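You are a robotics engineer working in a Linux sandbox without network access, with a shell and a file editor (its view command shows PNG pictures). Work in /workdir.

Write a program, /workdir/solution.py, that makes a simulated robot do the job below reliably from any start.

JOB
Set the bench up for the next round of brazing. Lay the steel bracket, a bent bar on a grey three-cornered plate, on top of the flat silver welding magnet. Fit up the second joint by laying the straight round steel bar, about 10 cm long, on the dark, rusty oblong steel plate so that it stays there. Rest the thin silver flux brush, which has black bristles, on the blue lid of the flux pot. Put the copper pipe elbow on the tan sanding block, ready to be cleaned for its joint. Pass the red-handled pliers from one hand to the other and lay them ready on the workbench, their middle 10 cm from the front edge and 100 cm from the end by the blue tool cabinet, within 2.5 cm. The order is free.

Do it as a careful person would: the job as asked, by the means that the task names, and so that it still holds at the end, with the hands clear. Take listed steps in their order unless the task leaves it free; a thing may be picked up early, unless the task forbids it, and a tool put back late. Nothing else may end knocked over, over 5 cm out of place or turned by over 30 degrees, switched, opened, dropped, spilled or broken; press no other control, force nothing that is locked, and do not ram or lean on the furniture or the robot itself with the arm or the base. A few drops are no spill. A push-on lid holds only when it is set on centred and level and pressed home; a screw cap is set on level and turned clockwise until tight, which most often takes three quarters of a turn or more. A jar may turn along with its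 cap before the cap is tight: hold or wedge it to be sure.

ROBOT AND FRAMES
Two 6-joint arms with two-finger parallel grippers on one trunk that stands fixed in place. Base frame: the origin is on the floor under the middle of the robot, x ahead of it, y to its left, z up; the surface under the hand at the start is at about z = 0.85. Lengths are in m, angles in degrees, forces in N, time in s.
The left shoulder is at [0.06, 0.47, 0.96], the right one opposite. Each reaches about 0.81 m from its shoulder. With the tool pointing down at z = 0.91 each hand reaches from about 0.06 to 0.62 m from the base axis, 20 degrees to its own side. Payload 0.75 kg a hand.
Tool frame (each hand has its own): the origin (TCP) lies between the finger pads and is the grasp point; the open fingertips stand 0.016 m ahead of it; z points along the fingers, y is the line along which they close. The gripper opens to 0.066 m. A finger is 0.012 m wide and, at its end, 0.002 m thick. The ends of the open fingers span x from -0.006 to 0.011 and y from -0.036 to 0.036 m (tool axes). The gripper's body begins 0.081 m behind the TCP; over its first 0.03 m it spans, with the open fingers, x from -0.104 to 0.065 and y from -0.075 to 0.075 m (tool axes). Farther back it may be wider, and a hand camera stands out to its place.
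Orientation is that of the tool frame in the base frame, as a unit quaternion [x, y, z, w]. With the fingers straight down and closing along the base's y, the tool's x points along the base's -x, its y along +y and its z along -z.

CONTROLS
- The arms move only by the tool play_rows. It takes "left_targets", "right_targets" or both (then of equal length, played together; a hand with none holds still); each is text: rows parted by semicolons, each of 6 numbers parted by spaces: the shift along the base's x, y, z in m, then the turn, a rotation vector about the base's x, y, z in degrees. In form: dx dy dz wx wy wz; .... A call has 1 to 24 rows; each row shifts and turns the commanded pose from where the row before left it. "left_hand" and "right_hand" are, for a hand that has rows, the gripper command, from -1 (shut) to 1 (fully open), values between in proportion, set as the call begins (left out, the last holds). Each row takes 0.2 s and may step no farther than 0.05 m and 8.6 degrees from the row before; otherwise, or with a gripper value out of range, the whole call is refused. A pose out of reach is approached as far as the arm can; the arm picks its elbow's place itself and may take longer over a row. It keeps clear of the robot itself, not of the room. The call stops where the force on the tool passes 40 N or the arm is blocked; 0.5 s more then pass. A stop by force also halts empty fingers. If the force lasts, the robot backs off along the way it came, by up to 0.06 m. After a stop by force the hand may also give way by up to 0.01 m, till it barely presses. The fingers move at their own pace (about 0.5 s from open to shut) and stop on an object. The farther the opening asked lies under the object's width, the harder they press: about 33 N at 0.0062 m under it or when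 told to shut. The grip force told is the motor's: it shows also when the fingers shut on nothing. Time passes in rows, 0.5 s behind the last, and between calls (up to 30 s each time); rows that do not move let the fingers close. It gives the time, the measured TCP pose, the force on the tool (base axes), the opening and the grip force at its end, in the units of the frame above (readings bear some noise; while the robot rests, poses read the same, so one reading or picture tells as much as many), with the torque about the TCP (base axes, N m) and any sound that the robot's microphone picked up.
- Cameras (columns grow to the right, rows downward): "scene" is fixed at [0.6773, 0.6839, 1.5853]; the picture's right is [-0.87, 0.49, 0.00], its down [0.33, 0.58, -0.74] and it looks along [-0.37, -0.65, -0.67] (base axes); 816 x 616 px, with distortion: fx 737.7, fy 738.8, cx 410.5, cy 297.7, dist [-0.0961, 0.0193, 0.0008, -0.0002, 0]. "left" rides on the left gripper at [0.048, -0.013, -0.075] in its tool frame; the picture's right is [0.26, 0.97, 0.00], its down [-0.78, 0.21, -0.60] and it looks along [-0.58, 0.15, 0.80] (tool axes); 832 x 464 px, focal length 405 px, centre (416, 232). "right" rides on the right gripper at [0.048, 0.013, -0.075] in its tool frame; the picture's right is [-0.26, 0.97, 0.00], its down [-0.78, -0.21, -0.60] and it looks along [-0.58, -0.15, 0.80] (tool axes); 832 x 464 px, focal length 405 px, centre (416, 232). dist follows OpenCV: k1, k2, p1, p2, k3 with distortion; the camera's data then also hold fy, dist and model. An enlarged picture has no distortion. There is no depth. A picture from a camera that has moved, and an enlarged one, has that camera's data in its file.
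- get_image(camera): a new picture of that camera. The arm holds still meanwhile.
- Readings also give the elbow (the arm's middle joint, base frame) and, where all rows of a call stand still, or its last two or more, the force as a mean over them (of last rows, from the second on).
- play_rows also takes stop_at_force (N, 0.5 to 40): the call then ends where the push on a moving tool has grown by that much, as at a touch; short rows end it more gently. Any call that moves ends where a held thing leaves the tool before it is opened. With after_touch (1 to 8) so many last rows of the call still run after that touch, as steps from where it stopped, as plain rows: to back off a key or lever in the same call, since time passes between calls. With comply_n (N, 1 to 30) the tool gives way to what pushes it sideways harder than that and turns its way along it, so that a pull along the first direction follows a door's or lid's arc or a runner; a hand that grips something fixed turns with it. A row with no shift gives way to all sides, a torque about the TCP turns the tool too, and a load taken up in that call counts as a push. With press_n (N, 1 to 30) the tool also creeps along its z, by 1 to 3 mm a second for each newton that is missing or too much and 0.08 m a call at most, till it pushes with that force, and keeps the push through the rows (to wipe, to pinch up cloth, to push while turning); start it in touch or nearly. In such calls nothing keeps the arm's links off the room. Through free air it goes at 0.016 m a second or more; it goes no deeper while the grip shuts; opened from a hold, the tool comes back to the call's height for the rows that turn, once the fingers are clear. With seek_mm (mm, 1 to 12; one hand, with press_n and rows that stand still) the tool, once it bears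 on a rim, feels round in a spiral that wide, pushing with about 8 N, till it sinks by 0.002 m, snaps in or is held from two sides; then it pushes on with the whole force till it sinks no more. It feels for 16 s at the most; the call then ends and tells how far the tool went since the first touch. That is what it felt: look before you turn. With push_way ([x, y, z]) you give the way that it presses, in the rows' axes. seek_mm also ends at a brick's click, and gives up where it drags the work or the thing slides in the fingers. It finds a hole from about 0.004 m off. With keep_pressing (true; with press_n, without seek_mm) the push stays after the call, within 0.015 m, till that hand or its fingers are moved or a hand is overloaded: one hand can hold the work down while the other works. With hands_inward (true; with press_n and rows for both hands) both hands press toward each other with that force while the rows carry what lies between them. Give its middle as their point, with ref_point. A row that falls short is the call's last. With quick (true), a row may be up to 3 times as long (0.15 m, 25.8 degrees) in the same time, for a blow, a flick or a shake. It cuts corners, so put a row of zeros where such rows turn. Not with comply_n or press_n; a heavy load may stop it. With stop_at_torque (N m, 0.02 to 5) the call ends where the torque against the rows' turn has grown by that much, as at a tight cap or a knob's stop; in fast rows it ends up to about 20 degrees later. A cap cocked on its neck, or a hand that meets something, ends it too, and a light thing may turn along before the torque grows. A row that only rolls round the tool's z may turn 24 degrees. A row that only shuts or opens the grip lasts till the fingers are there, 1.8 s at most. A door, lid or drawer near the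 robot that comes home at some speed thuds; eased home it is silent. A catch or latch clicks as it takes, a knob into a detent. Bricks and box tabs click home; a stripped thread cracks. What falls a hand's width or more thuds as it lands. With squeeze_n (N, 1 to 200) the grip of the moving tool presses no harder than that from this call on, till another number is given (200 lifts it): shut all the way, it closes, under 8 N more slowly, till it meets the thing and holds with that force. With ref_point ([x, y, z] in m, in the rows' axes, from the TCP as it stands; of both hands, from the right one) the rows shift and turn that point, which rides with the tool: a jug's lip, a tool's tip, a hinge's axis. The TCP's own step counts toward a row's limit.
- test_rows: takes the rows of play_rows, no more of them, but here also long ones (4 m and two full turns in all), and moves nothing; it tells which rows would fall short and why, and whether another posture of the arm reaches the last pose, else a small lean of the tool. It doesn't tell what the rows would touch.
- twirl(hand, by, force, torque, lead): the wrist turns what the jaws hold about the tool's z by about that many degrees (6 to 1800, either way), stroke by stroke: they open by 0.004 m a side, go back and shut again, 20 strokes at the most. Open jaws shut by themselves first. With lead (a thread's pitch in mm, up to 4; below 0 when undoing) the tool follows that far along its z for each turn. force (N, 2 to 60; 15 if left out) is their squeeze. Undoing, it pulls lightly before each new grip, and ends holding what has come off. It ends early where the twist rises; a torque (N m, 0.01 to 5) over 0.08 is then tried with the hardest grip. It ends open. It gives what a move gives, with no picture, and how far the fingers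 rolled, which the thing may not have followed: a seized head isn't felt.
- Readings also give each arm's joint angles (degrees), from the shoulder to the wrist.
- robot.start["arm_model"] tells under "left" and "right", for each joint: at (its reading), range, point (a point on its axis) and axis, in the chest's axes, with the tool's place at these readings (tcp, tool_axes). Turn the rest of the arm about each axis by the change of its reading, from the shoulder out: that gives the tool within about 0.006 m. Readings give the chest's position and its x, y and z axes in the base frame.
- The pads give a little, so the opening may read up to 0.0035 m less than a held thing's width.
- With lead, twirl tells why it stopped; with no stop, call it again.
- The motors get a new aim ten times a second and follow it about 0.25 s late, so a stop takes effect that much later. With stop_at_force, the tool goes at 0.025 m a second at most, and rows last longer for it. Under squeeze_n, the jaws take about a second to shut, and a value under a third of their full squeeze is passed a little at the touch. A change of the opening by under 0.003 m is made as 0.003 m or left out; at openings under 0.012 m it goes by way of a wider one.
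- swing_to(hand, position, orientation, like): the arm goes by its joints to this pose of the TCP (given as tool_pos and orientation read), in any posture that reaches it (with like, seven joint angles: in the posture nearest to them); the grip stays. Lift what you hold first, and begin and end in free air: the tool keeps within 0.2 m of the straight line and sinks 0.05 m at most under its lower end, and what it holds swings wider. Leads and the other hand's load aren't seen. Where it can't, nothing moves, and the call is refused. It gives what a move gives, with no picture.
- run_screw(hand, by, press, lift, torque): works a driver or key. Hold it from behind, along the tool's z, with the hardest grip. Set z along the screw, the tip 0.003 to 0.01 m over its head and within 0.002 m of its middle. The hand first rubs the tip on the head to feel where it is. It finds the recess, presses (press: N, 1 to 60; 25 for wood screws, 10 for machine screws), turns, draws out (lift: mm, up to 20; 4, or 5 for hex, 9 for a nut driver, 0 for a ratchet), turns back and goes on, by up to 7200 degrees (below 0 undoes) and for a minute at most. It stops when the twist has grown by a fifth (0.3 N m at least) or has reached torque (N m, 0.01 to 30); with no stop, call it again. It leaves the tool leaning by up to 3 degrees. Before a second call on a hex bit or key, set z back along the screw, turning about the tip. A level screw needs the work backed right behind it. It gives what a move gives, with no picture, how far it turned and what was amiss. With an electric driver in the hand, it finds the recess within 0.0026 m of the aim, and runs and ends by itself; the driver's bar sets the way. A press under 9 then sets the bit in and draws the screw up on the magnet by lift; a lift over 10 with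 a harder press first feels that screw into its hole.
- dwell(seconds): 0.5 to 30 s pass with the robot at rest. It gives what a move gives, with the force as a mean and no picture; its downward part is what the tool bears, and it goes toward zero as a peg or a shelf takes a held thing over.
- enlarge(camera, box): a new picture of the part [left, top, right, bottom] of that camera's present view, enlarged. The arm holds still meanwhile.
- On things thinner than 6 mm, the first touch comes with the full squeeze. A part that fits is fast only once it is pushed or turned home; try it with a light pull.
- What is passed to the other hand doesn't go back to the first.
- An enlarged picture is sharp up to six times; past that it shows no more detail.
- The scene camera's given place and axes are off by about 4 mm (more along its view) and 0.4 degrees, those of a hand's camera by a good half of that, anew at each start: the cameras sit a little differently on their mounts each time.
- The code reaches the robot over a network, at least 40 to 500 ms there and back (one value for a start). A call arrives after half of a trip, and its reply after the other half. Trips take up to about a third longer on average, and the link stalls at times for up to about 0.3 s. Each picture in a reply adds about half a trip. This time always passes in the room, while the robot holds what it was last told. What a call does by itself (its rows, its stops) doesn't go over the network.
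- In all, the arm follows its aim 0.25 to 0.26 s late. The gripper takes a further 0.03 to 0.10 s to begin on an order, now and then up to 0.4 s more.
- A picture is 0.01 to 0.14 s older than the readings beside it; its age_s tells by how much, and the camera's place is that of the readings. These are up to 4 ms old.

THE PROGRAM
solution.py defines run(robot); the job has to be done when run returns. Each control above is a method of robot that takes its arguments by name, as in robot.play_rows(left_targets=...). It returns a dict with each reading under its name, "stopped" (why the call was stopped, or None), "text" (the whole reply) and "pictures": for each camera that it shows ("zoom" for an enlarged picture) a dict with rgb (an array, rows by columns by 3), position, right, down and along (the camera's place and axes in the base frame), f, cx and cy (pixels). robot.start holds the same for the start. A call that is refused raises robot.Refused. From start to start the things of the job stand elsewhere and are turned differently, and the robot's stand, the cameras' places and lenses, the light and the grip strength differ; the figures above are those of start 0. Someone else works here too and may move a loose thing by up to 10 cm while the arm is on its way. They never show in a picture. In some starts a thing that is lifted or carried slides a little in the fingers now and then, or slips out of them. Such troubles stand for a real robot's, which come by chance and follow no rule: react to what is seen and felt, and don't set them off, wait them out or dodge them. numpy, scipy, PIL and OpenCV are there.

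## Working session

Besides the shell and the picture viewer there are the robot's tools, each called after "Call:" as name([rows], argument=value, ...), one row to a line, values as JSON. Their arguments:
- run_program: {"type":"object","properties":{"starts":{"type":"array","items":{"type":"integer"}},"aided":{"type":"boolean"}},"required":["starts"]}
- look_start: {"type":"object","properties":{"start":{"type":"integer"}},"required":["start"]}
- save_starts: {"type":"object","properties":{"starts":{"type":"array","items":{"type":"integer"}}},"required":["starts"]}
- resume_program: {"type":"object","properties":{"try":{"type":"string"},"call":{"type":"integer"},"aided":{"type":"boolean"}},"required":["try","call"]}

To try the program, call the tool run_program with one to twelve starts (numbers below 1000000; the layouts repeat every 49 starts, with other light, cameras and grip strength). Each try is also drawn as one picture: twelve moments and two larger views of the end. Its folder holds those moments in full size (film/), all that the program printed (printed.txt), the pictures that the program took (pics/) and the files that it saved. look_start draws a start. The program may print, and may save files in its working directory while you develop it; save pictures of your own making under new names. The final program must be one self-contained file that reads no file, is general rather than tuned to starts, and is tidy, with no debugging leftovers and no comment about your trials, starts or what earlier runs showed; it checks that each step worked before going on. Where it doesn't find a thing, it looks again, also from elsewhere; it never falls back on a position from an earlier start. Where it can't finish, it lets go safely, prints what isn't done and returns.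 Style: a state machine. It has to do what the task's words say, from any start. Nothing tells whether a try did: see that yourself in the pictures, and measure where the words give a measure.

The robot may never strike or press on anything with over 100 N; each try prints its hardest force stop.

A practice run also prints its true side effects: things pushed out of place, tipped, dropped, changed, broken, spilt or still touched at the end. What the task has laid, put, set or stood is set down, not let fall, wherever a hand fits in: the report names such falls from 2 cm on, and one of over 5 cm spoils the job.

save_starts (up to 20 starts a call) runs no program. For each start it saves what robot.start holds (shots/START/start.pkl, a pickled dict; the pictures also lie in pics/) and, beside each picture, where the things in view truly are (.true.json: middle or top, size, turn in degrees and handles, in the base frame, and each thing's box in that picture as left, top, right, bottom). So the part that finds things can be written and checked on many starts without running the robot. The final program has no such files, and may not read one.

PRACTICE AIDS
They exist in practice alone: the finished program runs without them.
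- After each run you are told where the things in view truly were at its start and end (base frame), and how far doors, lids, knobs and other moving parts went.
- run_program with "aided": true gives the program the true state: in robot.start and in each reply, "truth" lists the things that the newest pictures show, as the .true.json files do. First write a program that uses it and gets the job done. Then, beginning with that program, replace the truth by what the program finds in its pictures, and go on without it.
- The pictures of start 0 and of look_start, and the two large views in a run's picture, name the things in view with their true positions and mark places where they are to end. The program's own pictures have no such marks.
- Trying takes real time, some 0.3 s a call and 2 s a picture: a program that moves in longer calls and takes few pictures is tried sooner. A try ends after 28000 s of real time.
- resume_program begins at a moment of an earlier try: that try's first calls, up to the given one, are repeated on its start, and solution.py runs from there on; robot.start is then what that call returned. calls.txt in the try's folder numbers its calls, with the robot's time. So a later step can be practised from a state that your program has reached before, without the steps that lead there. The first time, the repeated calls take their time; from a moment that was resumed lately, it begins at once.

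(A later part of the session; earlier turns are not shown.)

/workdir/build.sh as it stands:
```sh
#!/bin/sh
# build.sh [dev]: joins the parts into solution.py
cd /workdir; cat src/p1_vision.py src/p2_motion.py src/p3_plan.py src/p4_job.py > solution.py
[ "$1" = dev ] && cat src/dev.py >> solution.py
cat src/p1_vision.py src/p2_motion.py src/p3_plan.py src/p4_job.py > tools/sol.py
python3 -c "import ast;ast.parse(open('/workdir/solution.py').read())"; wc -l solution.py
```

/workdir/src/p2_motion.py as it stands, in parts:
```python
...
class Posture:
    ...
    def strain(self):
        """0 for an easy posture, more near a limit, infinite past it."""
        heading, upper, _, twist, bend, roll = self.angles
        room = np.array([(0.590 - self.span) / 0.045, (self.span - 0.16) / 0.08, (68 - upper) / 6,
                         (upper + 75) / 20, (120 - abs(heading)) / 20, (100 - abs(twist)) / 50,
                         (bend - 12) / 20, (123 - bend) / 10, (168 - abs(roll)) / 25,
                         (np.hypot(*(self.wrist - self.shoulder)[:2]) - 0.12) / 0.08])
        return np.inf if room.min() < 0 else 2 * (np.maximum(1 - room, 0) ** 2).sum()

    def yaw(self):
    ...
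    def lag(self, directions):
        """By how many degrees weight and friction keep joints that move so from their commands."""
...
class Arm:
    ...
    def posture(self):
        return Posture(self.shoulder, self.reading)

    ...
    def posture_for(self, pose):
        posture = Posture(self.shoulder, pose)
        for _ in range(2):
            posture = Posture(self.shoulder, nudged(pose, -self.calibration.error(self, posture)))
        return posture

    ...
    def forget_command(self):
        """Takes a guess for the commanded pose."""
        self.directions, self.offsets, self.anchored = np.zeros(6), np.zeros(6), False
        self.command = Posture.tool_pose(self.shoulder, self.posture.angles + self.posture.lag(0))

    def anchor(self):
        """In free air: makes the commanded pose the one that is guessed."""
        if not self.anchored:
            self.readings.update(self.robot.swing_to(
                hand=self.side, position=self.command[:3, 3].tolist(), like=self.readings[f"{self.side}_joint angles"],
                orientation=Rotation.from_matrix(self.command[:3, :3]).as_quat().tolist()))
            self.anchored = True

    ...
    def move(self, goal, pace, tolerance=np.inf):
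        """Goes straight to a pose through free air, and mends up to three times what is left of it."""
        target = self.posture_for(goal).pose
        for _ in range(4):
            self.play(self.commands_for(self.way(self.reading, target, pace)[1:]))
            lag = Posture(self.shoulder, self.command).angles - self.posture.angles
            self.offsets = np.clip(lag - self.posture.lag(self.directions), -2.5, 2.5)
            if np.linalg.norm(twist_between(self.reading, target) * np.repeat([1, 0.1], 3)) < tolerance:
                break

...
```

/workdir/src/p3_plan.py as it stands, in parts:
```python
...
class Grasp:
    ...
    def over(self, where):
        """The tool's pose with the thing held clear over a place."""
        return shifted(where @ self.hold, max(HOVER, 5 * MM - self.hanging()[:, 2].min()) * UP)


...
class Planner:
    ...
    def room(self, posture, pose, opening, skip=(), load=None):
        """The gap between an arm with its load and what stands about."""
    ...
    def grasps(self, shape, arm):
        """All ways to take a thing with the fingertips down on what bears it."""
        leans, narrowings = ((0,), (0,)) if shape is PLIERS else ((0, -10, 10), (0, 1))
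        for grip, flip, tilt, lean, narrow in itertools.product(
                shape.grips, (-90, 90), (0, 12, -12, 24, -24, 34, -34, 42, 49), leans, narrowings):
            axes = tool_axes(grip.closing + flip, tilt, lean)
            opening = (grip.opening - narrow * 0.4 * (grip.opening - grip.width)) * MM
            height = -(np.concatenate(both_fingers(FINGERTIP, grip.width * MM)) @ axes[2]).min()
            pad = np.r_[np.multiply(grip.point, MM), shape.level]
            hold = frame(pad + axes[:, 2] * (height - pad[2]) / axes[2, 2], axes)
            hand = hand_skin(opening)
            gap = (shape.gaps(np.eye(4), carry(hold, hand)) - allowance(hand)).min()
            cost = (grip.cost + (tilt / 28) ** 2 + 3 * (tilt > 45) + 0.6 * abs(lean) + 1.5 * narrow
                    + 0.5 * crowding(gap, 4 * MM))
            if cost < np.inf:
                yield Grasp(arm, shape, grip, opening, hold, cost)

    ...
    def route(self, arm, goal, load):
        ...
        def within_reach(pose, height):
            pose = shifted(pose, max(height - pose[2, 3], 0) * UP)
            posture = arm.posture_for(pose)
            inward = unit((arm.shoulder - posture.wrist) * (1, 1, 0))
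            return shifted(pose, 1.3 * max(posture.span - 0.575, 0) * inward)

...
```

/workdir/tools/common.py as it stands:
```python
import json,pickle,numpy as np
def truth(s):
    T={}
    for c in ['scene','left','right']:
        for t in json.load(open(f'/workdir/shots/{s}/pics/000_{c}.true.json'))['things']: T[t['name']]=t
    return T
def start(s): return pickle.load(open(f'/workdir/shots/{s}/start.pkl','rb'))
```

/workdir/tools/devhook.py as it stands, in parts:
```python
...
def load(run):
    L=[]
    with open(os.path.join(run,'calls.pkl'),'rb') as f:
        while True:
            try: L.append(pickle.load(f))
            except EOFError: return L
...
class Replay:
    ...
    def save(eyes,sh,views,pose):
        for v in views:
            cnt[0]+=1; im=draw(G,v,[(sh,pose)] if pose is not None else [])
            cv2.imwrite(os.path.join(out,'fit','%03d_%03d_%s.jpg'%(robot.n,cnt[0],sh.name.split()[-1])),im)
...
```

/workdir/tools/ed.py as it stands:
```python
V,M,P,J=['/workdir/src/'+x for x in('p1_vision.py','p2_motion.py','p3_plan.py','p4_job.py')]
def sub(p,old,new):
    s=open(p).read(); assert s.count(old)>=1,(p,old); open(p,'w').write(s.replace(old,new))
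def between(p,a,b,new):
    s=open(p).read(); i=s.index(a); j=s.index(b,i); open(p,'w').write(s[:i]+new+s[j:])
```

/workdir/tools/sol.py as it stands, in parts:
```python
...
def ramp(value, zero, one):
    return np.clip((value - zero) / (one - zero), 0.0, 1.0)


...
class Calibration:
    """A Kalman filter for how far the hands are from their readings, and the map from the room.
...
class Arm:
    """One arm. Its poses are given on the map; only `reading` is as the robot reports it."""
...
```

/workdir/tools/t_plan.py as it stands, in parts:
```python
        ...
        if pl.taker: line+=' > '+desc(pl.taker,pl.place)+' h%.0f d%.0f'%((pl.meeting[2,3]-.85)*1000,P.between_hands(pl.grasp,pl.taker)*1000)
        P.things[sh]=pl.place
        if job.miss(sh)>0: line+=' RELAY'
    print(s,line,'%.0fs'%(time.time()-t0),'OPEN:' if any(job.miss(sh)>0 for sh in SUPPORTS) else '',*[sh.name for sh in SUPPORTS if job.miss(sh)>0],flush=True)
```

```bash
cd /workdir && cat > tools/t_force.py <<'EOF'
import sys,glob; sys.path.insert(0,'/workdir/tools')
from sol import *
from devhook import load
rows=[]
for run in sys.argv[1:]:
    L=load(run); R=dict(L[0][2]); cal=Calibration(np.zeros(3)+[0,0,2]); arms={h:Arm(None,h,R,cal) for h in('left','right')}
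    for i,(n,k,r) in enumerate(L[1:],1):
        if isinstance(r,str): continue
        R.update(r)
        if n!='play_rows': continue
        h='left' if 'left_targets' in k else 'right'; p=arms[h].posture
        rows.append((p.span,np.linalg.norm(r[h+'_contact_force']),int(run.split('start')[1]),i,h=='left',bool(r['stopped'] and 'force' in r['stopped']),*p.angles))
rows=np.array(rows); np.save('/tmp/force.npy',rows)
for a in np.r_[0.2,0.3,0.4,0.5,np.arange(.54,.61,.005)]:
    b=a+(.1 if a<.5 else .04 if a==.5 else .005); m=(rows[:,0]>=a)&(rows[:,0]<b)
    if m.any(): print('%.3f n%d'%(a,m.sum()),np.percentile(rows[m,1],[50,90,99,100]).round(),'stops',rows[m,5].sum())
print(rows[rows[:,1]>29].round(3)[:,:6].tolist())
EOF
python3 tools/t_force.py runs/016_* runs/017_* runs/011_*; python3 tools/calls.py runs/017_start16 186 210
```

```text
0.200 n413 [ 9. 20. 35. 37.] stops 23.0
0.300 n1323 [10. 14. 19. 26.] stops 4.0
0.400 n1532 [10. 17. 21. 24.] stops 4.0
0.500 n1160 [10. 22. 26. 30.] stops 0.0
0.540 n257 [10. 23. 30. 31.] stops 0.0
0.545 n264 [ 9. 26. 30. 33.] stops 0.0
0.550 n224 [10. 26. 30. 31.] stops 0.0
0.555 n163 [10. 27. 31. 32.] stops 0.0
0.560 n162 [10. 27. 30. 32.] stops 0.0
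0.565 n114 [15. 30. 33. 34.] stops 0.0
0.570 n191 [27. 32. 37. 37.] stops 0.0
0.575 n77 [21. 32. 36. 37.] stops 1.0
0.580 n47 [24. 34. 36. 37.] stops 1.0
0.585 n33 [31. 33. 36. 36.] stops 1.0
0.590 n8 [25. 36. 39. 40.] stops 0.0
0.595 n3 [33. 33. 33. 33.] stops 0.0
0.600 n10 [22. 27. 27. 27.] stops 0.0
0.605 n44 [ 7. 13. 16. 16.] stops 0.0
[[0.573, 29.237, 2.0, 40.0, 1.0, 0.0], [0.584, 30.024, 2.0, 182.0, 1.0, 0.0], [0.576, 30.615, 2.0, 184.0, 1.0, 0.0], [0.575, 29.397, 20.0, 209.0, 1.0, 0.0], [0.575, 33.208, 20.0, 211.0, 1.0, 0.0], [0.575, 30.429, 23.0, 77.0, 1.0, 0.0], [0.578, 31.136, 23.0, 78.0, 1.0, 0.0], [0.573, 35.862, 23.0, 86.0, 1.0, 0.0], [0.573, 34.511, 23.0, 88.0, 1.0, 0.0], [0.575, 34.71, 23.0, 92.0, 1.0, 0.0], [0.59, 32.39, 23.0, 102.0, 1.0, 0.0], [0.576, 30.821, 23.0, 104.0, 1.0, 0.0], [0.58, 30.846, 23.0, 255.0, 0.0, 0.0], [0.573, 31.75, 23.0, 256.0, 0.0, 0.0], [0.58, 30.156, 7.0, 130.0, 1.0, 0.0], [0.573, 31.42, 7.0, 133.0, 1.0, 0.0], [0.57, 32.715, 7.0, 134.0, 1.0, 0.0], [0.568, 29.6, 7.0, 136.0, 1.0, 0.0], [0.547, 29.098, 7.0, 152.0, 1.0, 0.0], [0.584, 29.774, 7.0, 172.0, 1.0, 0.0], [0.574, 31.636, 7.0, 174.0, 1.0, 0.0], [0.545, 29.753, 7.0, 218.0, 1.0, 0.0], [0.544, 30.592, 7.0, 222.0, 1.0, 0.0], [0.587, 30.815, 8.0, 132.0, 1.0, 0.0], [0.574, 31.724, 8.0, 134.0, 1.0, 0.0], [0.584, 36.727, 8.0, 168.0, 0.0, 0.0], [0.57, 31.426, 10.0, 99.0, 1.0, 0.0], [0.588, 33.168, 10.0, 124.0, 1.0, 0.0], [0.575, 32.2, 10.0, 126.0, 1.0, 0.0], [0.567, 29.542, 10.0, 255.0, 0.0, 0.0], [0.575, 29.231, 11.0, 135.0, 1.0, 0.0], [0.542, 29.588, 11.0, 177.0, 1.0, 0.0], [0.581, 30.773, 13.0, 74.0, 1.0, 0.0], [0.574, 32.045, 13.0, 87.0, 1.0, 0.0], [0.567, 29.325, 14.0, 34.0, 0.0, 0.0], [0.57, 30.847, 14.0, 111.0, 1.0, 0.0], [0.572, 31.41, 14.0, 112.0, 1.0, 0.0], [0.576, 34.28, 14.0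, 126.0, 1.0, 0.0], [0.574, 34.957, 14.0, 127.0, 1.0, 0.0], [0.588, 32.712, 14.0, 135.0, 1.0, 0.0], [0.574, 30.49, 14.0, 137.0, 1.0, 0.0], [0.543, 29.545, 14.0, 181.0, 1.0, 0.0], [0.574, 31.058, 15.0, 35.0, 0.0, 0.0], [0.543, 29.599, 15.0, 120.0, 1.0, 0.0], [0.583, 31.281, 15.0, 137.0, 1.0, 0.0], [0.576, 31.656, 15.0, 139.0, 1.0, 0.0], [0.571, 30.024, 16.0, 2.0, 1.0, 0.0], [0.572, 29.052, 16.0, 98.0, 1.0, 0.0], [0.573, 30.303, 16.0, 101.0, 1.0, 0.0], [0.573, 30.248, 16.0, 102.0, 1.0, 0.0], [0.585, 31.278, 16.0, 103.0, 1.0, 0.0], [0.575, 30.595, 16.0, 105.0, 1.0, 0.0], [0.57, 33.381, 16.0, 189.0, 1.0, 0.0], [0.587, 36.002, 16.0, 190.0, 1.0, 0.0], [0.585, 31.882, 16.0, 193.0, 1.0, 1.0], [0.573, 36.959, 16.0, 194.0, 1.0, 0.0], [0.572, 32.709, 16.0, 195.0, 1.0, 0.0], [0.582, 35.531, 16.0, 196.0, 1.0, 0.0], [0.575, 37.051, 16.0, 199.0, 1.0, 0.0], [0.573, 36.924, 16.0, 200.0, 1.0, 0.0], [0.571, 33.601, 16.0, 201.0, 1.0, 0.0], [0.583, 35.857, 16.0, 202.0, 1.0, 0.0], [0.573, 33.92, 16.0, 212.0, 1.0, 0.0], [0.569, 32.363, 16.0, 220.0, 1.0, 0.0], [0.569, 31.269, 16.0, 222.0, 1.0, 0.0], [0.584, 32.298, 16.0, 224.0, 1.0, 0.0], [0.591, 39.744, 16.0, 227.0, 1.0, 0.0], [0.589, 31.561, 16.0, 230.0, 1.0, 0.0], [0.589, 30.695, 16.0, 231.0, 1.0, 0.0], [0.567, 31.015, 16.0, 234.0, 1.0, 0.0], [0.568, 29.87, 16.0, 235.0, 1.0, 0.0], [0.585, 32.449, 16.0, 237.0, 1.0, 0.0], [0.579, 36.626, 16.0, 241.0, 1.0, 0.0], [0.578, 36.077, 16.0, 243.0, 1.0, 0.0], [0.576, 35.166, 16.0, 244.0, 1.0, 0.0], [0.572, 32.884, 16.0, 252.0, 1.0, 0.0], [0.552, 29.149, 17.0, 43.0, 0.0, 0.0], [0.586, 32.121, 17.0, 113.0, 1.0, 0.0], [0.575, 30.707, 17.0, 115.0, 1.0, 0.0], [0.57, 32.615, 17.0, 226.0, 1.0, 0.0], [0.551, 29.545, 17.0, 292.0, 1.0, 0.0], [0.574, 34.358, 18.0, 92.0, 1.0, 0.0], [0.591, 29.745, 18.0, 94.0, 1.0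, 0.0], [0.586, 35.907, 18.0, 97.0, 1.0, 0.0], [0.571, 31.248, 18.0, 104.0, 1.0, 0.0], [0.557, 29.747, 18.0, 115.0, 1.0, 0.0], [0.538, 30.399, 18.0, 172.0, 1.0, 0.0], [0.537, 29.366, 18.0, 173.0, 1.0, 0.0], [0.589, 31.01, 19.0, 114.0, 1.0, 0.0], [0.576, 32.34, 19.0, 116.0, 1.0, 0.0], [0.58, 33.824, 19.0, 288.0, 1.0, 0.0], [0.599, 31.772, 19.0, 291.0, 1.0, 0.0], [0.591, 34.631, 19.0, 349.0, 1.0, 0.0], [0.583, 33.856, 19.0, 352.0, 1.0, 0.0], [0.576, 30.152, 19.0, 355.0, 1.0, 0.0], [0.588, 31.525, 19.0, 366.0, 1.0, 0.0], [0.573, 31.191, 19.0, 369.0, 1.0, 0.0], [0.574, 34.637, 19.0, 380.0, 1.0, 0.0], [0.571, 30.134, 19.0, 450.0, 1.0, 0.0], [0.573, 30.35, 19.0, 487.0, 1.0, 0.0], [0.564, 30.87, 19.0, 491.0, 1.0, 0.0], [0.561, 29.325, 21.0, 36.0, 0.0, 0.0], [0.593, 34.048, 21.0, 88.0, 1.0, 0.0], [0.573, 31.791, 21.0, 90.0, 1.0, 0.0], [0.599, 33.236, 21.0, 93.0, 0.0, 0.0], [0.574, 31.158, 21.0, 95.0, 0.0, 0.0], [0.574, 33.041, 21.0, 101.0, 1.0, 0.0], [0.597, 32.734, 21.0, 104.0, 0.0, 0.0], [0.576, 30.868, 21.0, 106.0, 0.0, 0.0], [0.581, 30.852, 21.0, 187.0, 1.0, 0.0], [0.575, 32.915, 21.0, 189.0, 1.0, 0.0], [0.555, 29.198, 21.0, 221.0, 0.0, 0.0], [0.572, 34.311, 22.0, 74.0, 1.0, 0.0], [0.574, 33.248, 22.0, 83.0, 1.0, 0.0], [0.587, 29.935, 22.0, 92.0, 1.0, 0.0], [0.575, 29.226, 22.0, 94.0, 1.0, 0.0], [0.585, 34.257, 22.0, 157.0, 0.0, 0.0], [0.573, 33.894, 22.0, 171.0, 0.0, 0.0], [0.569, 29.732, 22.0, 193.0, 0.0, 0.0], [0.553, 30.159, 9.0, 58.0, 0.0, 0.0], [0.557, 32.322, 9.0, 146.0, 1.0, 0.0], [0.577, 30.016, 9.0, 159.0, 1.0, 0.0], [0.555, 31.213, 9.0, 230.0, 1.0, 0.0], [0.554, 30.689, 9.0, 231.0, 1.0, 0.0], [0.548, 32.603, 9.0, 240.0, 1.0, 0.0], [0.55, 30.927, 9.0, 243.0, 1.0, 0.0], [0.558, 30.387, 9.0, 293.0, 0.0, 0.0], [0.558, 30.066, 9.0, 298.0, 0.0, 0.0], [0.57, 31.829, 12.0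, 122.0, 1.0, 0.0], [0.574, 32.101, 12.0, 165.0, 0.0, 0.0], [0.567, 31.371, 12.0, 172.0, 0.0, 0.0], [0.566, 33.553, 12.0, 173.0, 0.0, 0.0], [0.564, 29.174, 12.0, 179.0, 0.0, 0.0], [0.575, 30.066, 12.0, 187.0, 1.0, 0.0], [0.574, 29.865, 12.0, 226.0, 1.0, 0.0], [0.546, 29.798, 12.0, 265.0, 0.0, 0.0], [0.219, 29.914, 2.0, 74.0, 1.0, 0.0], [0.219, 34.776, 2.0, 104.0, 1.0, 0.0], [0.219, 29.326, 2.0, 134.0, 1.0, 0.0], [0.218, 35.211, 2.0, 164.0, 1.0, 0.0], [0.217, 35.912, 2.0, 194.0, 1.0, 0.0], [0.217, 35.166, 2.0, 224.0, 1.0, 0.0], [0.218, 34.25, 2.0, 254.0, 1.0, 0.0], [0.218, 36.668, 2.0, 314.0, 1.0, 0.0], [0.218, 37.229, 2.0, 344.0, 1.0, 0.0], [0.22, 30.224, 2.0, 374.0, 1.0, 0.0], [0.22, 36.303, 2.0, 404.0, 1.0, 0.0], [0.582, 29.932, 2.0, 471.0, 1.0, 0.0], [0.575, 31.328, 2.0, 473.0, 1.0, 0.0], [0.575, 30.206, 2.0, 490.0, 0.0, 0.0], [0.575, 31.779, 3.0, 185.0, 1.0, 0.0], [0.585, 29.235, 3.0, 193.0, 1.0, 0.0], [0.587, 31.881, 3.0, 238.0, 1.0, 0.0], [0.581, 30.515, 3.0, 244.0, 1.0, 0.0], [0.58, 34.774, 3.0, 247.0, 1.0, 0.0], [0.573, 31.293, 3.0, 250.0, 1.0, 0.0], [0.563, 29.542, 4.0, 107.0, 1.0, 0.0], [0.552, 29.428, 4.0, 111.0, 1.0, 0.0], [0.577, 30.893, 4.0, 127.0, 1.0, 0.0], [0.575, 32.617, 4.0, 129.0, 1.0, 0.0], [0.544, 30.257, 4.0, 177.0, 1.0, 0.0], [0.572, 29.29, 5.0, 40.0, 0.0, 0.0], [0.587, 32.516, 5.0, 41.0, 0.0, 0.0], [0.57, 30.446, 5.0, 44.0, 0.0, 0.0], [0.572, 31.745, 5.0, 101.0, 0.0, 0.0], [0.575, 30.28, 5.0, 133.0, 0.0, 0.0], [0.575, 30.053, 7.0, 179.0, 1.0, 0.0], [0.58, 30.744, 7.0, 180.0, 1.0, 0.0], [0.573, 31.812, 7.0, 183.0, 1.0, 0.0], [0.568, 31.02, 7.0, 184.0, 1.0, 0.0], [0.567, 30.293, 7.0, 186.0, 1.0, 0.0], [0.575, 29.158, 7.0, 191.0, 1.0, 0.0], [0.568, 30.261, 7.0, 195.0, 1.0, 0.0], [0.583, 29.437, 7.0, 229.0, 1.0, 0.0], [0.576, 31.318, 7.0, 231.0, 1.0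, 0.0], [0.571, 31.875, 8.0, 34.0, 0.0, 0.0], [0.566, 33.305, 8.0, 38.0, 0.0, 0.0], [0.562, 32.386, 8.0, 39.0, 0.0, 0.0], [0.274, 34.535, 8.0, 65.0, 1.0, 0.0], [0.267, 29.221, 8.0, 94.0, 1.0, 0.0], [0.266, 33.328, 8.0, 114.0, 1.0, 0.0], [0.267, 35.244, 8.0, 133.0, 1.0, 0.0], [0.265, 29.836, 8.0, 152.0, 1.0, 0.0], [0.265, 31.193, 8.0, 172.0, 1.0, 0.0], [0.264, 31.553, 8.0, 192.0, 1.0, 0.0], [0.264, 32.063, 8.0, 210.0, 1.0, 0.0], [0.266, 29.355, 8.0, 229.0, 1.0, 0.0], [0.265, 33.648, 8.0, 248.0, 1.0, 0.0], [0.263, 31.708, 8.0, 249.0, 1.0, 0.0], [0.265, 30.097, 8.0, 286.0, 1.0, 0.0], [0.586, 30.545, 8.0, 333.0, 1.0, 0.0], [0.576, 31.431, 8.0, 335.0, 1.0, 0.0], [0.549, 30.484, 8.0, 366.0, 0.0, 0.0]]
186 r n3 ask 0 0 0 got -0.4 1.6 0.7 z66.0 lag 0 -1 5 ql -0.1 -0.9 0.2 0.1 0.1 -0.2 F 0 1 2 sp 0.365/0.364 w66.0 
187 r n13 ask 12 -21 69 got 11.6 -20.0 58.8 z124.8 lag 0 -2 15 ql -0.4 -2.1 -0.5 0.1 0.8 -0.2 F -0 2 -9 sp 0.388/0.390 w66.0 
188 r n19 ask -212 -42 65 got -209.1 -40.0 75.7 z200.5 lag -3 -4 5 ql 0.4 -1.5 0.1 0.1 0.6 -0.2 F 4 10 4 sp 0.359/0.359 w66.0 
189 l n4 ask -0 -39 -5 got 0.3 -36.0 -7.2 z47.3 lag 1 -6 18 ql -0.1 -0.5 -1.8 0.1 0.3 0.3 F -9 32 0 sp 0.570/0.573 w54.2 
190 l n2 ask 9 -14 7 got 7.3 -17.1 4.8 z52.1 lag 3 -3 20 ql 0.1 -1.1 -0.8 0.3 -0.2 -0.0 F -11 34 -1 sp 0.587/0.588 w54.2 
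191 get_image left
192 enlarge scene
193 l n5 ask -6 0 14 got 0.1 1.1 -4.4 z47.7 lag 0 0 0 ql 0.0 0.0 0.0 0.0 0.0 0.0 F -9 31 -0 sp 0.585/0.585 w54.2 stopped in row 4 (left hand): the force on the tool passed its limit at 40 N (the readings
194 l n2 ask -3 14 12 got -3.0 13.0 -8.0 z39.7 lag -0 1 20 ql 0.0 -2.3 1.2 0.0 -0.5 -0.2 F 10 -36 -1 sp 0.573/0.570 w54.2 
195 l n2 ask -6 -2 13 got -4.5 -1.4 11.2 z50.9 lag -2 -0 22 ql -0.1 -2.3 1.0 -0.3 -0.5 0.1 F 9 -32 -1 sp 0.572/0.570 w54.2 
196 l n2 ask 4 -11 -25 got 3.0 -9.2 1.9 z52.8 lag -1 -2 -5 ql -0.1 0.9 -0.9 -0.2 0.2 0.3 F -10 34 1 sp 0.582/0.584 w54.2 
197 l n5 ask 2 -0 -21 got 0.3 -2.5 -18.0 z34.8 lag 0 0 -8 ql -0.1 0.6 0.3 0.9 -0.6 -0.6 F -3 12 2 sp 0.582/0.582 w54.2 
198 l n2 ask 1 -1 37 got 1.6 0.5 1.9 z36.7 lag 0 0 0 ql 0.0 0.0 0.0 0.0 0.0 0.0 F 3 -12 2 sp 0.580/0.580 w54.2 stopped in row 2 (left hand): the force on the tool passed its limit at 40 N (the readings
199 l n2 ask -1 7 13 got -2.3 8.3 -13.9 z22.8 lag 1 -2 27 ql 0.0 -2.9 1.5 0.6 -1.3 -0.4 F 11 -36 -0 sp 0.575/0.572 w54.2 
200 l n1 ask 0 -0 14 got 0.7 -1.3 13.2 z36.0 lag 0 -1 28 ql -0.1 -3.0 1.5 0.8 -1.1 -0.5 F 10 -36 0 sp 0.573/0.570 w54.2 
201 l n2 ask -4 6 14 got -2.6 5.0 16.0 z52.0 lag -1 1 25 ql -0.0 -2.7 1.1 -0.0 -0.3 -0.0 F 9 -32 0 sp 0.571/0.569 w54.2 
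202 l n2 ask 3 -14 -25 got 1.7 -11.7 0.3 z52.3 lag 1 -1 1 ql -0.1 0.2 -0.3 0.7 -0.2 -0.6 F -10 34 -1 sp 0.583/0.584 w54.2 
203 l n5 ask 3 1 -21 got 2.9 -1.1 -14.1 z38.2 lag 1 1 -6 ql -0.0 0.2 0.8 0.8 -0.7 -0.7 F 2 -8 3 sp 0.582/0.581 w54.2 
204 l n4 ask -1 1 -12 got -0.4 0.8 -12.5 z25.7 lag -0 1 -6 ql -0.0 0.1 0.7 0.3 -0.5 -0.3 F 1 -5 3 sp 0.580/0.579 w54.2 
205 l n1 ask 0 -0 -4 got -0.2 0.2 -2.9 z22.8 lag -0 1 -7 ql -0.0 0.3 0.6 0.5 -0.6 -0.3 F 2 -8 4 sp 0.579/0.578 w54.2 
206 l n1 ask 0 0 -2 got 0.1 -0.3 0.0 z22.8 lag 0 1 -9 ql 0.0 0.4 0.8 0.4 -0.8 -0.3 F -3 8 5 sp 0.580/0.578 w54.2 
207 l n1 ask -0 -0 -2 got 0.0 -0.9 -0.3 z22.5 lag -0 2 -11 ql -0.0 0.5 0.7 0.6 -0.5 -0.3 F 3 -10 7 sp 0.579/0.578 w54.2 
208 l n1 ask 2 -4 43 got 0.7 0.4 0.4 z22.9 lag 1 -2 32 ql -0.1 -3.0 1.0 0.9 -0.8 -0.9 F 2 -6 -1 sp 0.579/0.578 w54.2 
209 l n1 ask 0 0 2 got 0.5 -0.4 1.0 z23.9 lag 0 -2 32 ql -0.1 -3.0 0.8 0.7 -0.3 -0.6 F 2 -5 -3 sp 0.579/0.578 w54.2 
210 l n3 ask 0 0 0 got 0.5 0.0 3.6 z27.5 lag -0 -2 29 ql -0.1 -2.7 0.8 0.5 -0.4 -0.7 F -1 3 -7 sp 0.579/0.578 w66.0 
```

```bash
cd /workdir && python3 tools/calls.py runs/017_start19 144 150 173 178 203 208 | cut -c1-190; python3 tools/calls.py runs/017_start9 233 240 | cut -c1-190; grep -l t49 runs/*/log.txt; grep -h "t49" runs/01[1-7]*/log.txt | head
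```

```text
144 r n3 ask 0 0 0 got 0.0 0.6 0.4 z15.6 lag 5 2 11 ql -0.1 -1.3 -0.3 0.5 -0.4 -0.7 F 2 -1 1 sp 0.334/0.336 w54.2 
145 r n8 ask -0 -2 39 got -0.9 -0.8 31.5 z47.1 lag 5 1 19 ql -0.1 -2.4 -0.3 -0.1 -0.3 -0.0 F 2 -1 -12 sp 0.347/0.348 w54.2 
146 r n3 ask -2 -0 36 got -0.5 -0.4 35.9 z83.0 lag 4 1 19 ql -0.1 -2.2 -0.5 0.0 -0.3 -0.2 F 2 1 -12 sp 0.360/0.362 w54.2 
147 r n24 ask -70 96 -13 got -18.4 29.0 3.9 z86.9 lag 0 0 0 ql 0.0 0.0 0.0 0.0 0.0 0.0 F 2 2 2 sp 0.387/0.387 w0.0 stopped in row 9 (right hand): the held thing left the tool; the commanded 
148 r n3 ask 0 0 0 got 0.0 -0.1 -0.1 z86.8 lag 0 0 0 ql 0.0 0.0 -0.0 0.0 0.0 0.0 F 3 3 2 sp 0.387/0.387 w20.0 
149 r n10 ask -16 12 49 got -15.2 11.0 40.1 z126.9 lag -1 1 9 ql 0.1 -1.3 -0.2 0.3 0.2 -0.2 F 2 0 -9 sp 0.401/0.401 w20.0 
150 swing_to None
173 r n1 ask 4 4 13 got -0.2 0.2 0.2 z14.9 lag 5 3 11 ql -0.0 -1.3 -0.5 0.1 -0.0 0.3 F -1 -1 -4 sp 0.320/0.322 w66.0 
174 r n3 ask 0 0 0 got 0.4 1.0 0.4 z15.3 lag 4 2 10 ql -0.1 -1.3 -0.5 0.1 0.1 -0.4 F 3 -0 -0 sp 0.320/0.322 w54.2 
175 r n8 ask 2 -1 39 got 1.9 -0.5 36.1 z51.4 lag 0 0 0 ql 0.0 0.0 0.0 0.0 0.0 0.0 F 3 2 3 sp 0.334/0.334 w0.0 stopped in row 8 (right hand): the held thing left the tool; the commanded pose 
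176 r n3 ask 0 0 0 got 0.0 0.1 0.0 z51.4 lag 0 -0 0 ql -0.0 -0.0 0.0 0.0 -0.0 -0.0 F -0 1 0 sp 0.334/0.334 w20.0 
177 r n10 ask -18 7 48 got -18.7 4.9 37.9 z89.3 lag 1 2 10 ql 0.0 -1.3 -0.5 0.5 0.5 -0.5 F 1 -1 -9 sp 0.339/0.342 w20.0 
178 r n15 ask -282 75 105 got -276.6 78.1 112.1 z201.4 lag -4 -1 3 ql 0.8 -2.1 0.9 0.3 -1.2 0.6 F 1 2 -6 sp 0.363/0.359 w20.0 
203 r n8 ask 1 3 41 got -2.4 0.3 31.7 z46.9 lag 5 3 17 ql 0.1 -2.1 -0.7 -0.2 0.2 0.2 F 1 1 -13 sp 0.332/0.335 w54.2 
204 r n3 ask -2 -0 36 got -0.7 -0.4 35.5 z82.4 lag 4 3 18 ql 0.1 -2.0 -0.9 0.1 0.3 -0.3 F 2 -2 -12 sp 0.346/0.350 w54.2 
205 r n24 ask -57 95 -10 got -15.0 26.5 3.1 z85.5 lag 0 0 0 ql 0.0 0.0 0.0 0.0 0.0 0.0 F 2 4 1 sp 0.388/0.388 w0.0 stopped in row 8 (right hand): the held thing left the tool; the commanded 
206 r n3 ask 0 0 0 got 0.0 -0.1 -0.1 z85.4 lag 0 0 0 ql 0.0 0.0 -0.0 0.0 0.0 0.0 F 2 0 1 sp 0.387/0.388 w20.0 
207 r n10 ask -13 15 49 got -12.8 14.2 38.7 z124.1 lag -0 1 10 ql 0.2 -1.0 -0.8 0.2 0.9 -0.2 F 1 -0 -9 sp 0.404/0.407 w20.0 
208 swing_to None
233 r n3 ask 0 0 0 got -0.6 -0.7 0.5 z60.8 lag 3 1 13 ql -0.0 -1.9 -0.3 -0.1 0.0 -0.2 F 1 2 -6 sp 0.403/0.404 w65.7 
234 r n12 ask 15 -21 60 got 12.8 -19.8 55.7 z116.5 lag 5 -0 17 ql -0.4 -1.9 -1.0 0.1 0.3 -0.2 F -1 0 -9 sp 0.427/0.430 w65.7 
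235 r n17 ask -231 -24 67 got -103.4 -27.3 41.5 z158.0 lag 0 0 0 ql 0.0 0.0 0.0 0.0 0.0 0.0 F -8 -8 -4 sp 0.399/0.399 w65.7 stopped in row 12 (right hand): the force on the tool passed its l
236 r n10 ask 9 3 42 got 9.3 2.5 40.2 z198.2 lag -0 0 2 ql 0.1 0.0 -0.5 -0.0 0.5 0.1 F -10 -8 -9 sp 0.432/0.434 w65.7 
237 swing_to None
238 r n10 ask -133 -0 -2 got -130.4 3.9 -0.5 z198.7 lag -2 -3 4 ql 0.3 -1.7 0.4 0.1 -0.2 -0.3 F 4 10 7 sp 0.367/0.366 w65.7 
239 l n4 ask 3 1 -37 got -0.1 0.2 -26.3 z33.5 lag 35 10 19 ql 3.1 -1.4 -0.2 0.4 -0.2 -2.8 F 1 -3 5 sp 0.553/0.553 w54.3 
240 l n4 ask 27 10 43 got 26.9 12.7 8.9 z42.4 lag 35 7 53 ql 3.1 -3.7 -1.7 -0.5 0.6 -2.5 F 7 -31 -6 sp 0.548/0.552 w54.3 
```

```bash
cd /workdir && cat > /tmp/e2.py <<'EOF'
import sys; sys.path.insert(0,'/workdir/tools')
from ed import *
sub(M,'''        return np.inf if room.min() < 0 else 2 * (np.maximum(1 - room, 0) ** 2).sum()
''','''        stretch = 5 * ramp(self.span, 0.560, 0.590)     # the joints' friction then reads as a great force
        return np.inf if room.min() < 0 else 2 * (np.maximum(1 - room, 0) ** 2).sum() + stretch
''')
sub(P,'''max(posture.span - 0.575, 0) * inward)''','''max(posture.span - 0.565, 0) * inward)''')
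sub('/workdir/tools/t_plan.py',"""        P.things[sh]=pl.place
""","""        g=pl.taker or pl.grasp; sp=max(pl.grasp.arm.posture_for(pl.grasp.over(P.things[sh])).span,g.arm.posture_for(g.over(pl.place)).span)
        if sp>.56: line+=' SP%.0f'%(sp*1000)
        P.things[sh]=pl.place
""")
EOF
python3 /tmp/e2.py; ./build.sh dev; cd tools; (python3 t_plan.py $(seq 0 2 39) > /tmp/pa.txt &  python3 t_plan.py $(seq 1 2 39) > /tmp/pb.txt; wait); sort -n /tmp/pa.txt /tmp/pb.txt | sed 's/ l0 o[0-9]*//g'
```

```text
1786 solution.py
Still running in the background as job /tmp/bash_jobs.1000/b35a770cbe46 (pid 6076).
```

```bash
cat /tmp/bash_jobs.1000/b35a770cbe46/stdout; cat /tmp/bash_jobs.1000/b35a770cbe46/stderr
```

```text
1786 solution.py
0  | cket 6.2 r g0 t34 x-0.5 |  bar 0.4 l g0 t0 | lbow 6.3 l g0 t0 RELAY | lbow 2.0 l g1 t34 | iers 6.2 r g2 t-24 > l g3 t42 h45 d19 | rush 0.2 l g0 t12 30s 
1  | cket 5.4 r g0 t12 x-0.2 SP560 |  bar 0.0 l g0 t0 | lbow 1.3 l g0 t12 | iers 5.7 r g3 t-24 > l g2 t42 h45 d19 | rush 0.1 l g0 t0 2s 
2  | cket 6.2 l g0 t34 x-0.5 SP573 |  bar 0.3 l g0 t0 | lbow 0.2 l g0 t12 | rush 0.0 l g0 t0 | iers 7.9 r g2 t34 > l g3 t-34 h45 d19 SP562 7s 
3  | cket 4.6 r g0 t12 x-0.2 |  bar 0.4 l g0 t0 | rush 0.0 r g0 t0 | lbow 9.9 l g1 t34 l10 o44 SP562 | iers 10.4 r g3 t-24 > l g2 t42 h45 d19 SP573 27s 
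4  | cket 3.8 r g0 t12 x-0.2 SP560 |  bar 0.0 l g0 t0 | lbow 4.9 l g0 t42 | iers 5.7 r g3 t-24 > l g2 t42 h45 d19 | rush 0.2 r g0 t12 7s 
5  | cket 4.6 r g0 t12 x-0.2 |  bar 0.3 l g0 t0 | lbow 0.9 l g1 t24 | iers 5.7 r g3 t-24 > l g2 t42 h45 d19 | rush 0.2 l g0 t0 4s 
6  |  bar 0.2 l g0 t0 | lbow 6.0 l g0 t42 SP565 | rush 0.8 l g0 t-24 | cket 12.3 r g0 t42 x-0.7 SP577 | iers 12.8 r g1 t42 > l g4 t-34 h45 d15 SP574 102s 
7  | cket 4.8 r g0 t12 x-0.2 |  bar 0.1 l g0 t0 | lbow 1.2 l g0 t12 | iers 5.7 r g3 t-24 > l g2 t42 h45 d19 | rush 0.0 l g0 t0 4s 
8  | cket 5.5 r g0 t34 x-0.5 |  bar 0.3 l g0 t0 | lbow 2.8 l g0 t34 | iers 6.1 r g2 t-24 > l g3 t42 h45 d19 | rush 0.6 l g0 t-12 8s 
9  | cket 4.4 r g0 t24 x-0.4 |  bar 0.3 l g0 t0 | lbow 3.0 l g0 t34 SP565 | iers 5.9 r g3 t-24 > l g2 t42 h45 d19 | rush 1.0 r g0 t12 SP563 5s 
10  |  bar 0.2 l g0 t0 | lbow 4.5 l g1 t42 SP565 | iers 6.1 r g2 t-24 > l g3 t42 h45 d19 | rush 0.9 l g0 t24 | cket 10.6 r g0 t12 x-0.2 RELAY | cket 6.7 r g0 t42 x-0.7 97s 
11  | cket 5.2 r g0 t24 x-0.4 |  bar 0.0 l g0 t0 | lbow 2.2 l g0 t34 | iers 5.7 r g3 t-24 > l g2 t42 h45 d19 | rush 0.9 r g0 t24 7s 
12  | cket 4.6 r g0 t24 x-0.4 |  bar 0.2 l g0 t0 | rush 0.8 r g0 t24 | lbow 9.3 l g1 t42 SP561 RELAY | lbow 4.4 r g0 t42 SP566 | iers 12.3 r g1 t12 RELAY | iers 9.6 r g3 t-24 > l g2 t42 h45 d19 SP573 32s 
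13  |  bar 0.4 l g0 t12 | rush 1.0 l g0 t24 | cket 7.2 r g0 t42 x-0.7 SP561 | iers 8.1 r g2 t-34 > l g3 t-34 h45 d19 | lbow 10.3 l g1 t42 SP586 60s 
14  | cket 4.4 r g0 t12 x-0.2 SP563 |  bar 0.2 l g0 t0 | lbow 2.3 l g0 t34 | iers 5.7 r g3 t-24 > l g2 t42 h45 d19 | rush 0.4 r g0 t12 6s 
15  | cket 4.9 r g0 t24 x-0.4 |  bar 0.3 l g0 t0 | lbow 2.8 l g0 t34 | iers 5.7 r g3 t-24 > l g2 t42 h45 d19 | rush 1.9 r g0 t34 8s 
16  | cket 4.3 r g0 t12 x-0.2 |  bar 0.4 l g0 t-12 | lbow 5.0 l g0 t0 RELAY | lbow 2.8 l g0 t34 | rush 0.2 r g0 t0 | iers 10.5 r g3 t-24 > l g2 t42 h45 d19 SP573 26s 
17  | cket 6.1 r g0 t34 x-0.5 |  bar 0.2 l g0 t0 | iers 6.6 r g2 t-24 > l g3 t42 h45 d19 | rush 0.9 l g0 t-24 | lbow 13.7 l g0 t-12 l10 o44 SP570 RELAY | lbow 3.6 l g1 t42 30s 
18  | cket 4.4 r g0 t24 x-0.4 |  bar 0.1 l g0 t0 | rush 0.2 l g0 t12 | lbow 9.4 l g0 t24 l-10 o44 SP567 | iers 9.8 r g3 t-24 > l g2 t42 h45 d19 SP572 22s 
19  | cket 5.8 r g0 t34 x-0.5 |  bar 0.1 l g0 t0 | iers 6.2 r g2 t-24 > l g3 t42 h45 d19 | rush 0.6 l g0 t12 SP562 | lbow 11.6 l g1 t-12 l10 o44 RELAY | lbow 2.8 l g1 t34 SP563 31s 
20  | cket 4.6 r g0 t12 x-0.2 |  bar 0.1 l g0 t0 | rush 2.8 l g1 t34 | lbow 4.4 l g1 t12 RELAY | lbow 1.9 r g1 t24 | iers 8.6 r g0 t12 RELAY | iers 5.7 r g3 t-24 > l g2 t42 h45 d19 42s 
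21  | cket 5.4 r g0 t34 x-0.5 |  bar 0.1 l g0 t0 | lbow 1.5 l g1 t34 | iers 6.0 r g2 t-24 > l g3 t42 h45 d19 | rush 0.7 l g0 t12 10s 
22  |  bar 0.1 l g0 t0 | lbow 3.8 l g1 t42 SP562 | rush 1.4 l g0 t24 | cket 8.6 r g0 t34 x-0.5 SP568 | iers 6.0 r g2 t-24 > l g3 t42 h45 d19 38s 
23  |  bar 0.2 l g0 t0 | lbow 2.6 l g1 t34 | iers 6.1 r g2 t-34 > l g3 t34 h45 d19 | rush 0.5 l g0 t12 | cket 13.5 r g0 t-12 x+0.2 SP568 RELAY | cket 5.7 r g0 t34 x-0.5 125s 
24  | cket 5.0 r g0 t24 x-0.4 |  bar 0.1 l g0 t0 | lbow 1.2 l g1 t24 SP560 | iers 6.1 r g2 t-24 > l g3 t42 h45 d19 | rush 0.2 l g0 t-12 11s 
25  |  bar 0.0 l g0 t0 | lbow 6.3 l g1 t0 RELAY | lbow 3.2 l g1 t42 SP561 | rush 1.1 l g0 t24 | cket 9.0 r g0 t24 x-0.4 | iers 6.2 r g2 t-24 > l g3 t42 h45 d19 40s 
26  | cket 4.9 r g0 t24 x-0.4 |  bar 0.3 l g0 t0 | lbow 3.0 l g1 t42 | rush 0.9 r g0 t24 | iers 9.1 r g2 t-24 > l g4 t42 h45 d25 SP566 10s 
27  |  bar 0.1 l g0 t0 | iers 6.1 r g2 t-34 > l g3 t-34 h45 d19 | rush 1.4 l g0 t24 SP564 | cket 7.6 r g0 t42 x-0.7 SP565 | lbow 12.2 l g1 t42 SP590 51s 
28  | cket 4.3 r g0 t24 x-0.4 |  bar 0.3 l g0 t0 | lbow 5.7 l g1 t0 RELAY | lbow 2.0 r g1 t34 | rush 0.4 r g0 t12 | iers 8.7 r g0 t0 RELAY | iers 5.9 r g3 t-24 > l g2 t42 h45 d19 24s 
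29  | cket 4.4 r g0 t12 x-0.2 |  bar 0.4 l g0 t0 | lbow 4.1 l g1 t34 | iers 5.8 r g3 t-24 > l g2 t42 h45 d19 | rush 0.2 r g0 t12 5s 
30  | cket 5.9 r g0 t24 x-0.4 |  bar 0.4 l g0 t0 | lbow 6.5 l g0 t24 RELAY | lbow 2.9 r g0 t42 SP560 | rush 1.9 l g0 t34 | iers 8.7 r g3 t24 RELAY | iers 5.9 r g3 t-24 > l g2 t42 h45 d19 25s 
31  |  bar 0.0 l g0 t0 | lbow 5.7 l g0 t42 SP566 | rush 1.1 l g0 t24 | cket 10.7 r g0 t12 x-0.2 RELAY | cket 7.5 r g0 t42 x-0.7 | iers 6.1 r g2 t-34 > l g3 t-34 h45 d19 103s 
32  | cket 4.6 r g0 t12 x-0.2 |  bar 0.2 l g0 t0 | rush 0.6 r g0 t12 | iers 9.7 r g3 t-24 > l g2 t42 h45 d19 SP574 | lbow 17.0 l g1 t12 l10 o44 SP585 RELAY | lbow 1.5 r g1 t24 55s 
33  | cket 5.1 r g0 t24 x-0.4 |  bar 0.0 l g0 t0 | lbow 0.8 l g1 t24 | iers 5.7 r g3 t-24 > l g2 t42 h45 d19 | rush 0.0 l g0 t0 4s 
34  | cket 6.1 l g0 t42 x-0.7 |  bar 0.5 l g0 t0 | lbow 0.8 l g1 t24 | iers 5.5 r g3 t-24 > l g2 t42 h45 d19 | rush 0.1 l g0 t0 6s 
35  | cket 6.4 r g0 t42 x-0.7 |  bar 0.1 l g0 t0 | lbow 2.8 l g1 t42 SP562 | iers 6.1 r g2 t-34 > l g3 t-34 h45 d19 | rush 0.8 l g0 t24 9s 
36  | cket 5.0 r g0 t24 x-0.4 |  bar 0.4 l g0 t0 | lbow 4.2 l g0 t34 SP563 | rush 0.8 r g0 t24 | iers 7.7 r g0 t0 RELAY | iers 5.7 r g3 t-24 > l g2 t42 h45 d19 13s 
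37  | cket 5.1 r g0 t24 x-0.4 |  bar 0.1 l g0 t0 | lbow 1.7 l g1 t34 | rush 0.8 r g0 t24 | iers 8.5 r g2 t-24 > l g4 t42 h45 d25 SP566 7s 
38  |  bar 0.0 l g0 t0 | lbow 6.9 l g0 t42 SP566 | rush 1.1 l g0 t24 | cket 13.0 r g0 t12 x-0.2 SP567 RELAY | cket 7.5 r g0 t42 x-0.7 | iers 6.1 r g2 t-34 > l g3 t-34 h45 d19 82s 
39  |  bar 0.4 l g0 t-12 | iers 6.3 r g2 t-24 > l g3 t42 h45 d19 | rush 2.9 l g0 t24 SP567 | cket 13.6 l g0 t34 x-0.5 SP563 RELAY | cket 7.5 r g0 t42 x-0.7 SP568 | lbow 14.1 l g0 t42 SP582 115s 
```

```bash
cd /workdir && cat > /tmp/e3.py <<'EOF'
import sys; sys.path.insert(0,'/workdir/tools')
from ed import *
sub(P,'''(tilt / 28) ** 2 + 3 * (tilt > 45) +''','''(tilt / 28) ** 2 + 0.5 * (tilt > 45) +''')
sub(M,'''            self.offsets = np.clip(lag - self.posture.lag(self.directions), -2.5, 2.5)
''','''            self.offsets = np.clip(lag - self.posture.lag(self.directions), -2.5, 2.5)
            self.anchored &= np.abs(self.offsets).max() < 2.0
''')
EOF
python3 /tmp/e3.py; ./build.sh dev; cd tools; (python3 t_plan.py 16 3 13 > /tmp/pa.txt &  python3 t_plan.py 18 26 27 > /tmp/pb.txt; wait); sort -n /tmp/pa.txt /tmp/pb.txt | sed 's/ l0 o[0-9]*//g'
```

```text
1787 solution.py
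3  | cket 4.6 r g0 t12 x-0.2 |  bar 0.4 l g0 t0 | rush 0.0 r g0 t0 | iers 8.3 r g3 t-24 > l g2 t49 h45 d27 | lbow 9.9 l g1 t34 l10 o44 SP562 10s 
13  |  bar 0.4 l g0 t12 | rush 1.0 l g0 t24 | cket 7.2 r g0 t42 x-0.7 SP561 | iers 8.1 r g2 t-34 > l g3 t-34 h45 d19 | lbow 9.5 l g1 t49 SP572 21s 
16  | cket 4.3 r g0 t12 x-0.2 |  bar 0.4 l g0 t-12 | lbow 5.0 l g0 t0 RELAY | lbow 2.8 l g0 t34 | rush 0.2 r g0 t0 | iers 8.3 r g3 t-24 > l g2 t49 h45 d27 21s 
18  | cket 4.4 r g0 t24 x-0.4 |  bar 0.1 l g0 t0 | rush 0.2 l g0 t12 | lbow 9.4 l g0 t24 l-10 o44 SP567 | iers 9.8 r g3 t-24 > l g2 t42 h45 d19 SP572 20s 
26  | cket 4.9 r g0 t24 x-0.4 |  bar 0.3 l g0 t0 | lbow 3.0 l g1 t42 | rush 0.9 r g0 t24 | iers 9.1 r g2 t-24 > l g4 t42 h45 d25 SP566 11s 
27  |  bar 0.1 l g0 t0 | iers 6.1 r g2 t-34 > l g3 t-34 h45 d19 | rush 1.4 l g0 t24 SP564 | cket 7.6 r g0 t42 x-0.7 SP565 | lbow 11.1 l g1 t49 SP569 56s 
```

```bash
cd /workdir && cat > /tmp/e4.py <<'EOF'
import sys; sys.path.insert(0,'/workdir/tools')
from ed import *
sub(M,'''        if not self.anchored:
            self.readings.update''','''        if not self.anchored:
            self.forget_command()
            self.readings.update''')
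EOF
python3 /tmp/e4.py; ./build.sh dev
```

```text
1788 solution.py
```

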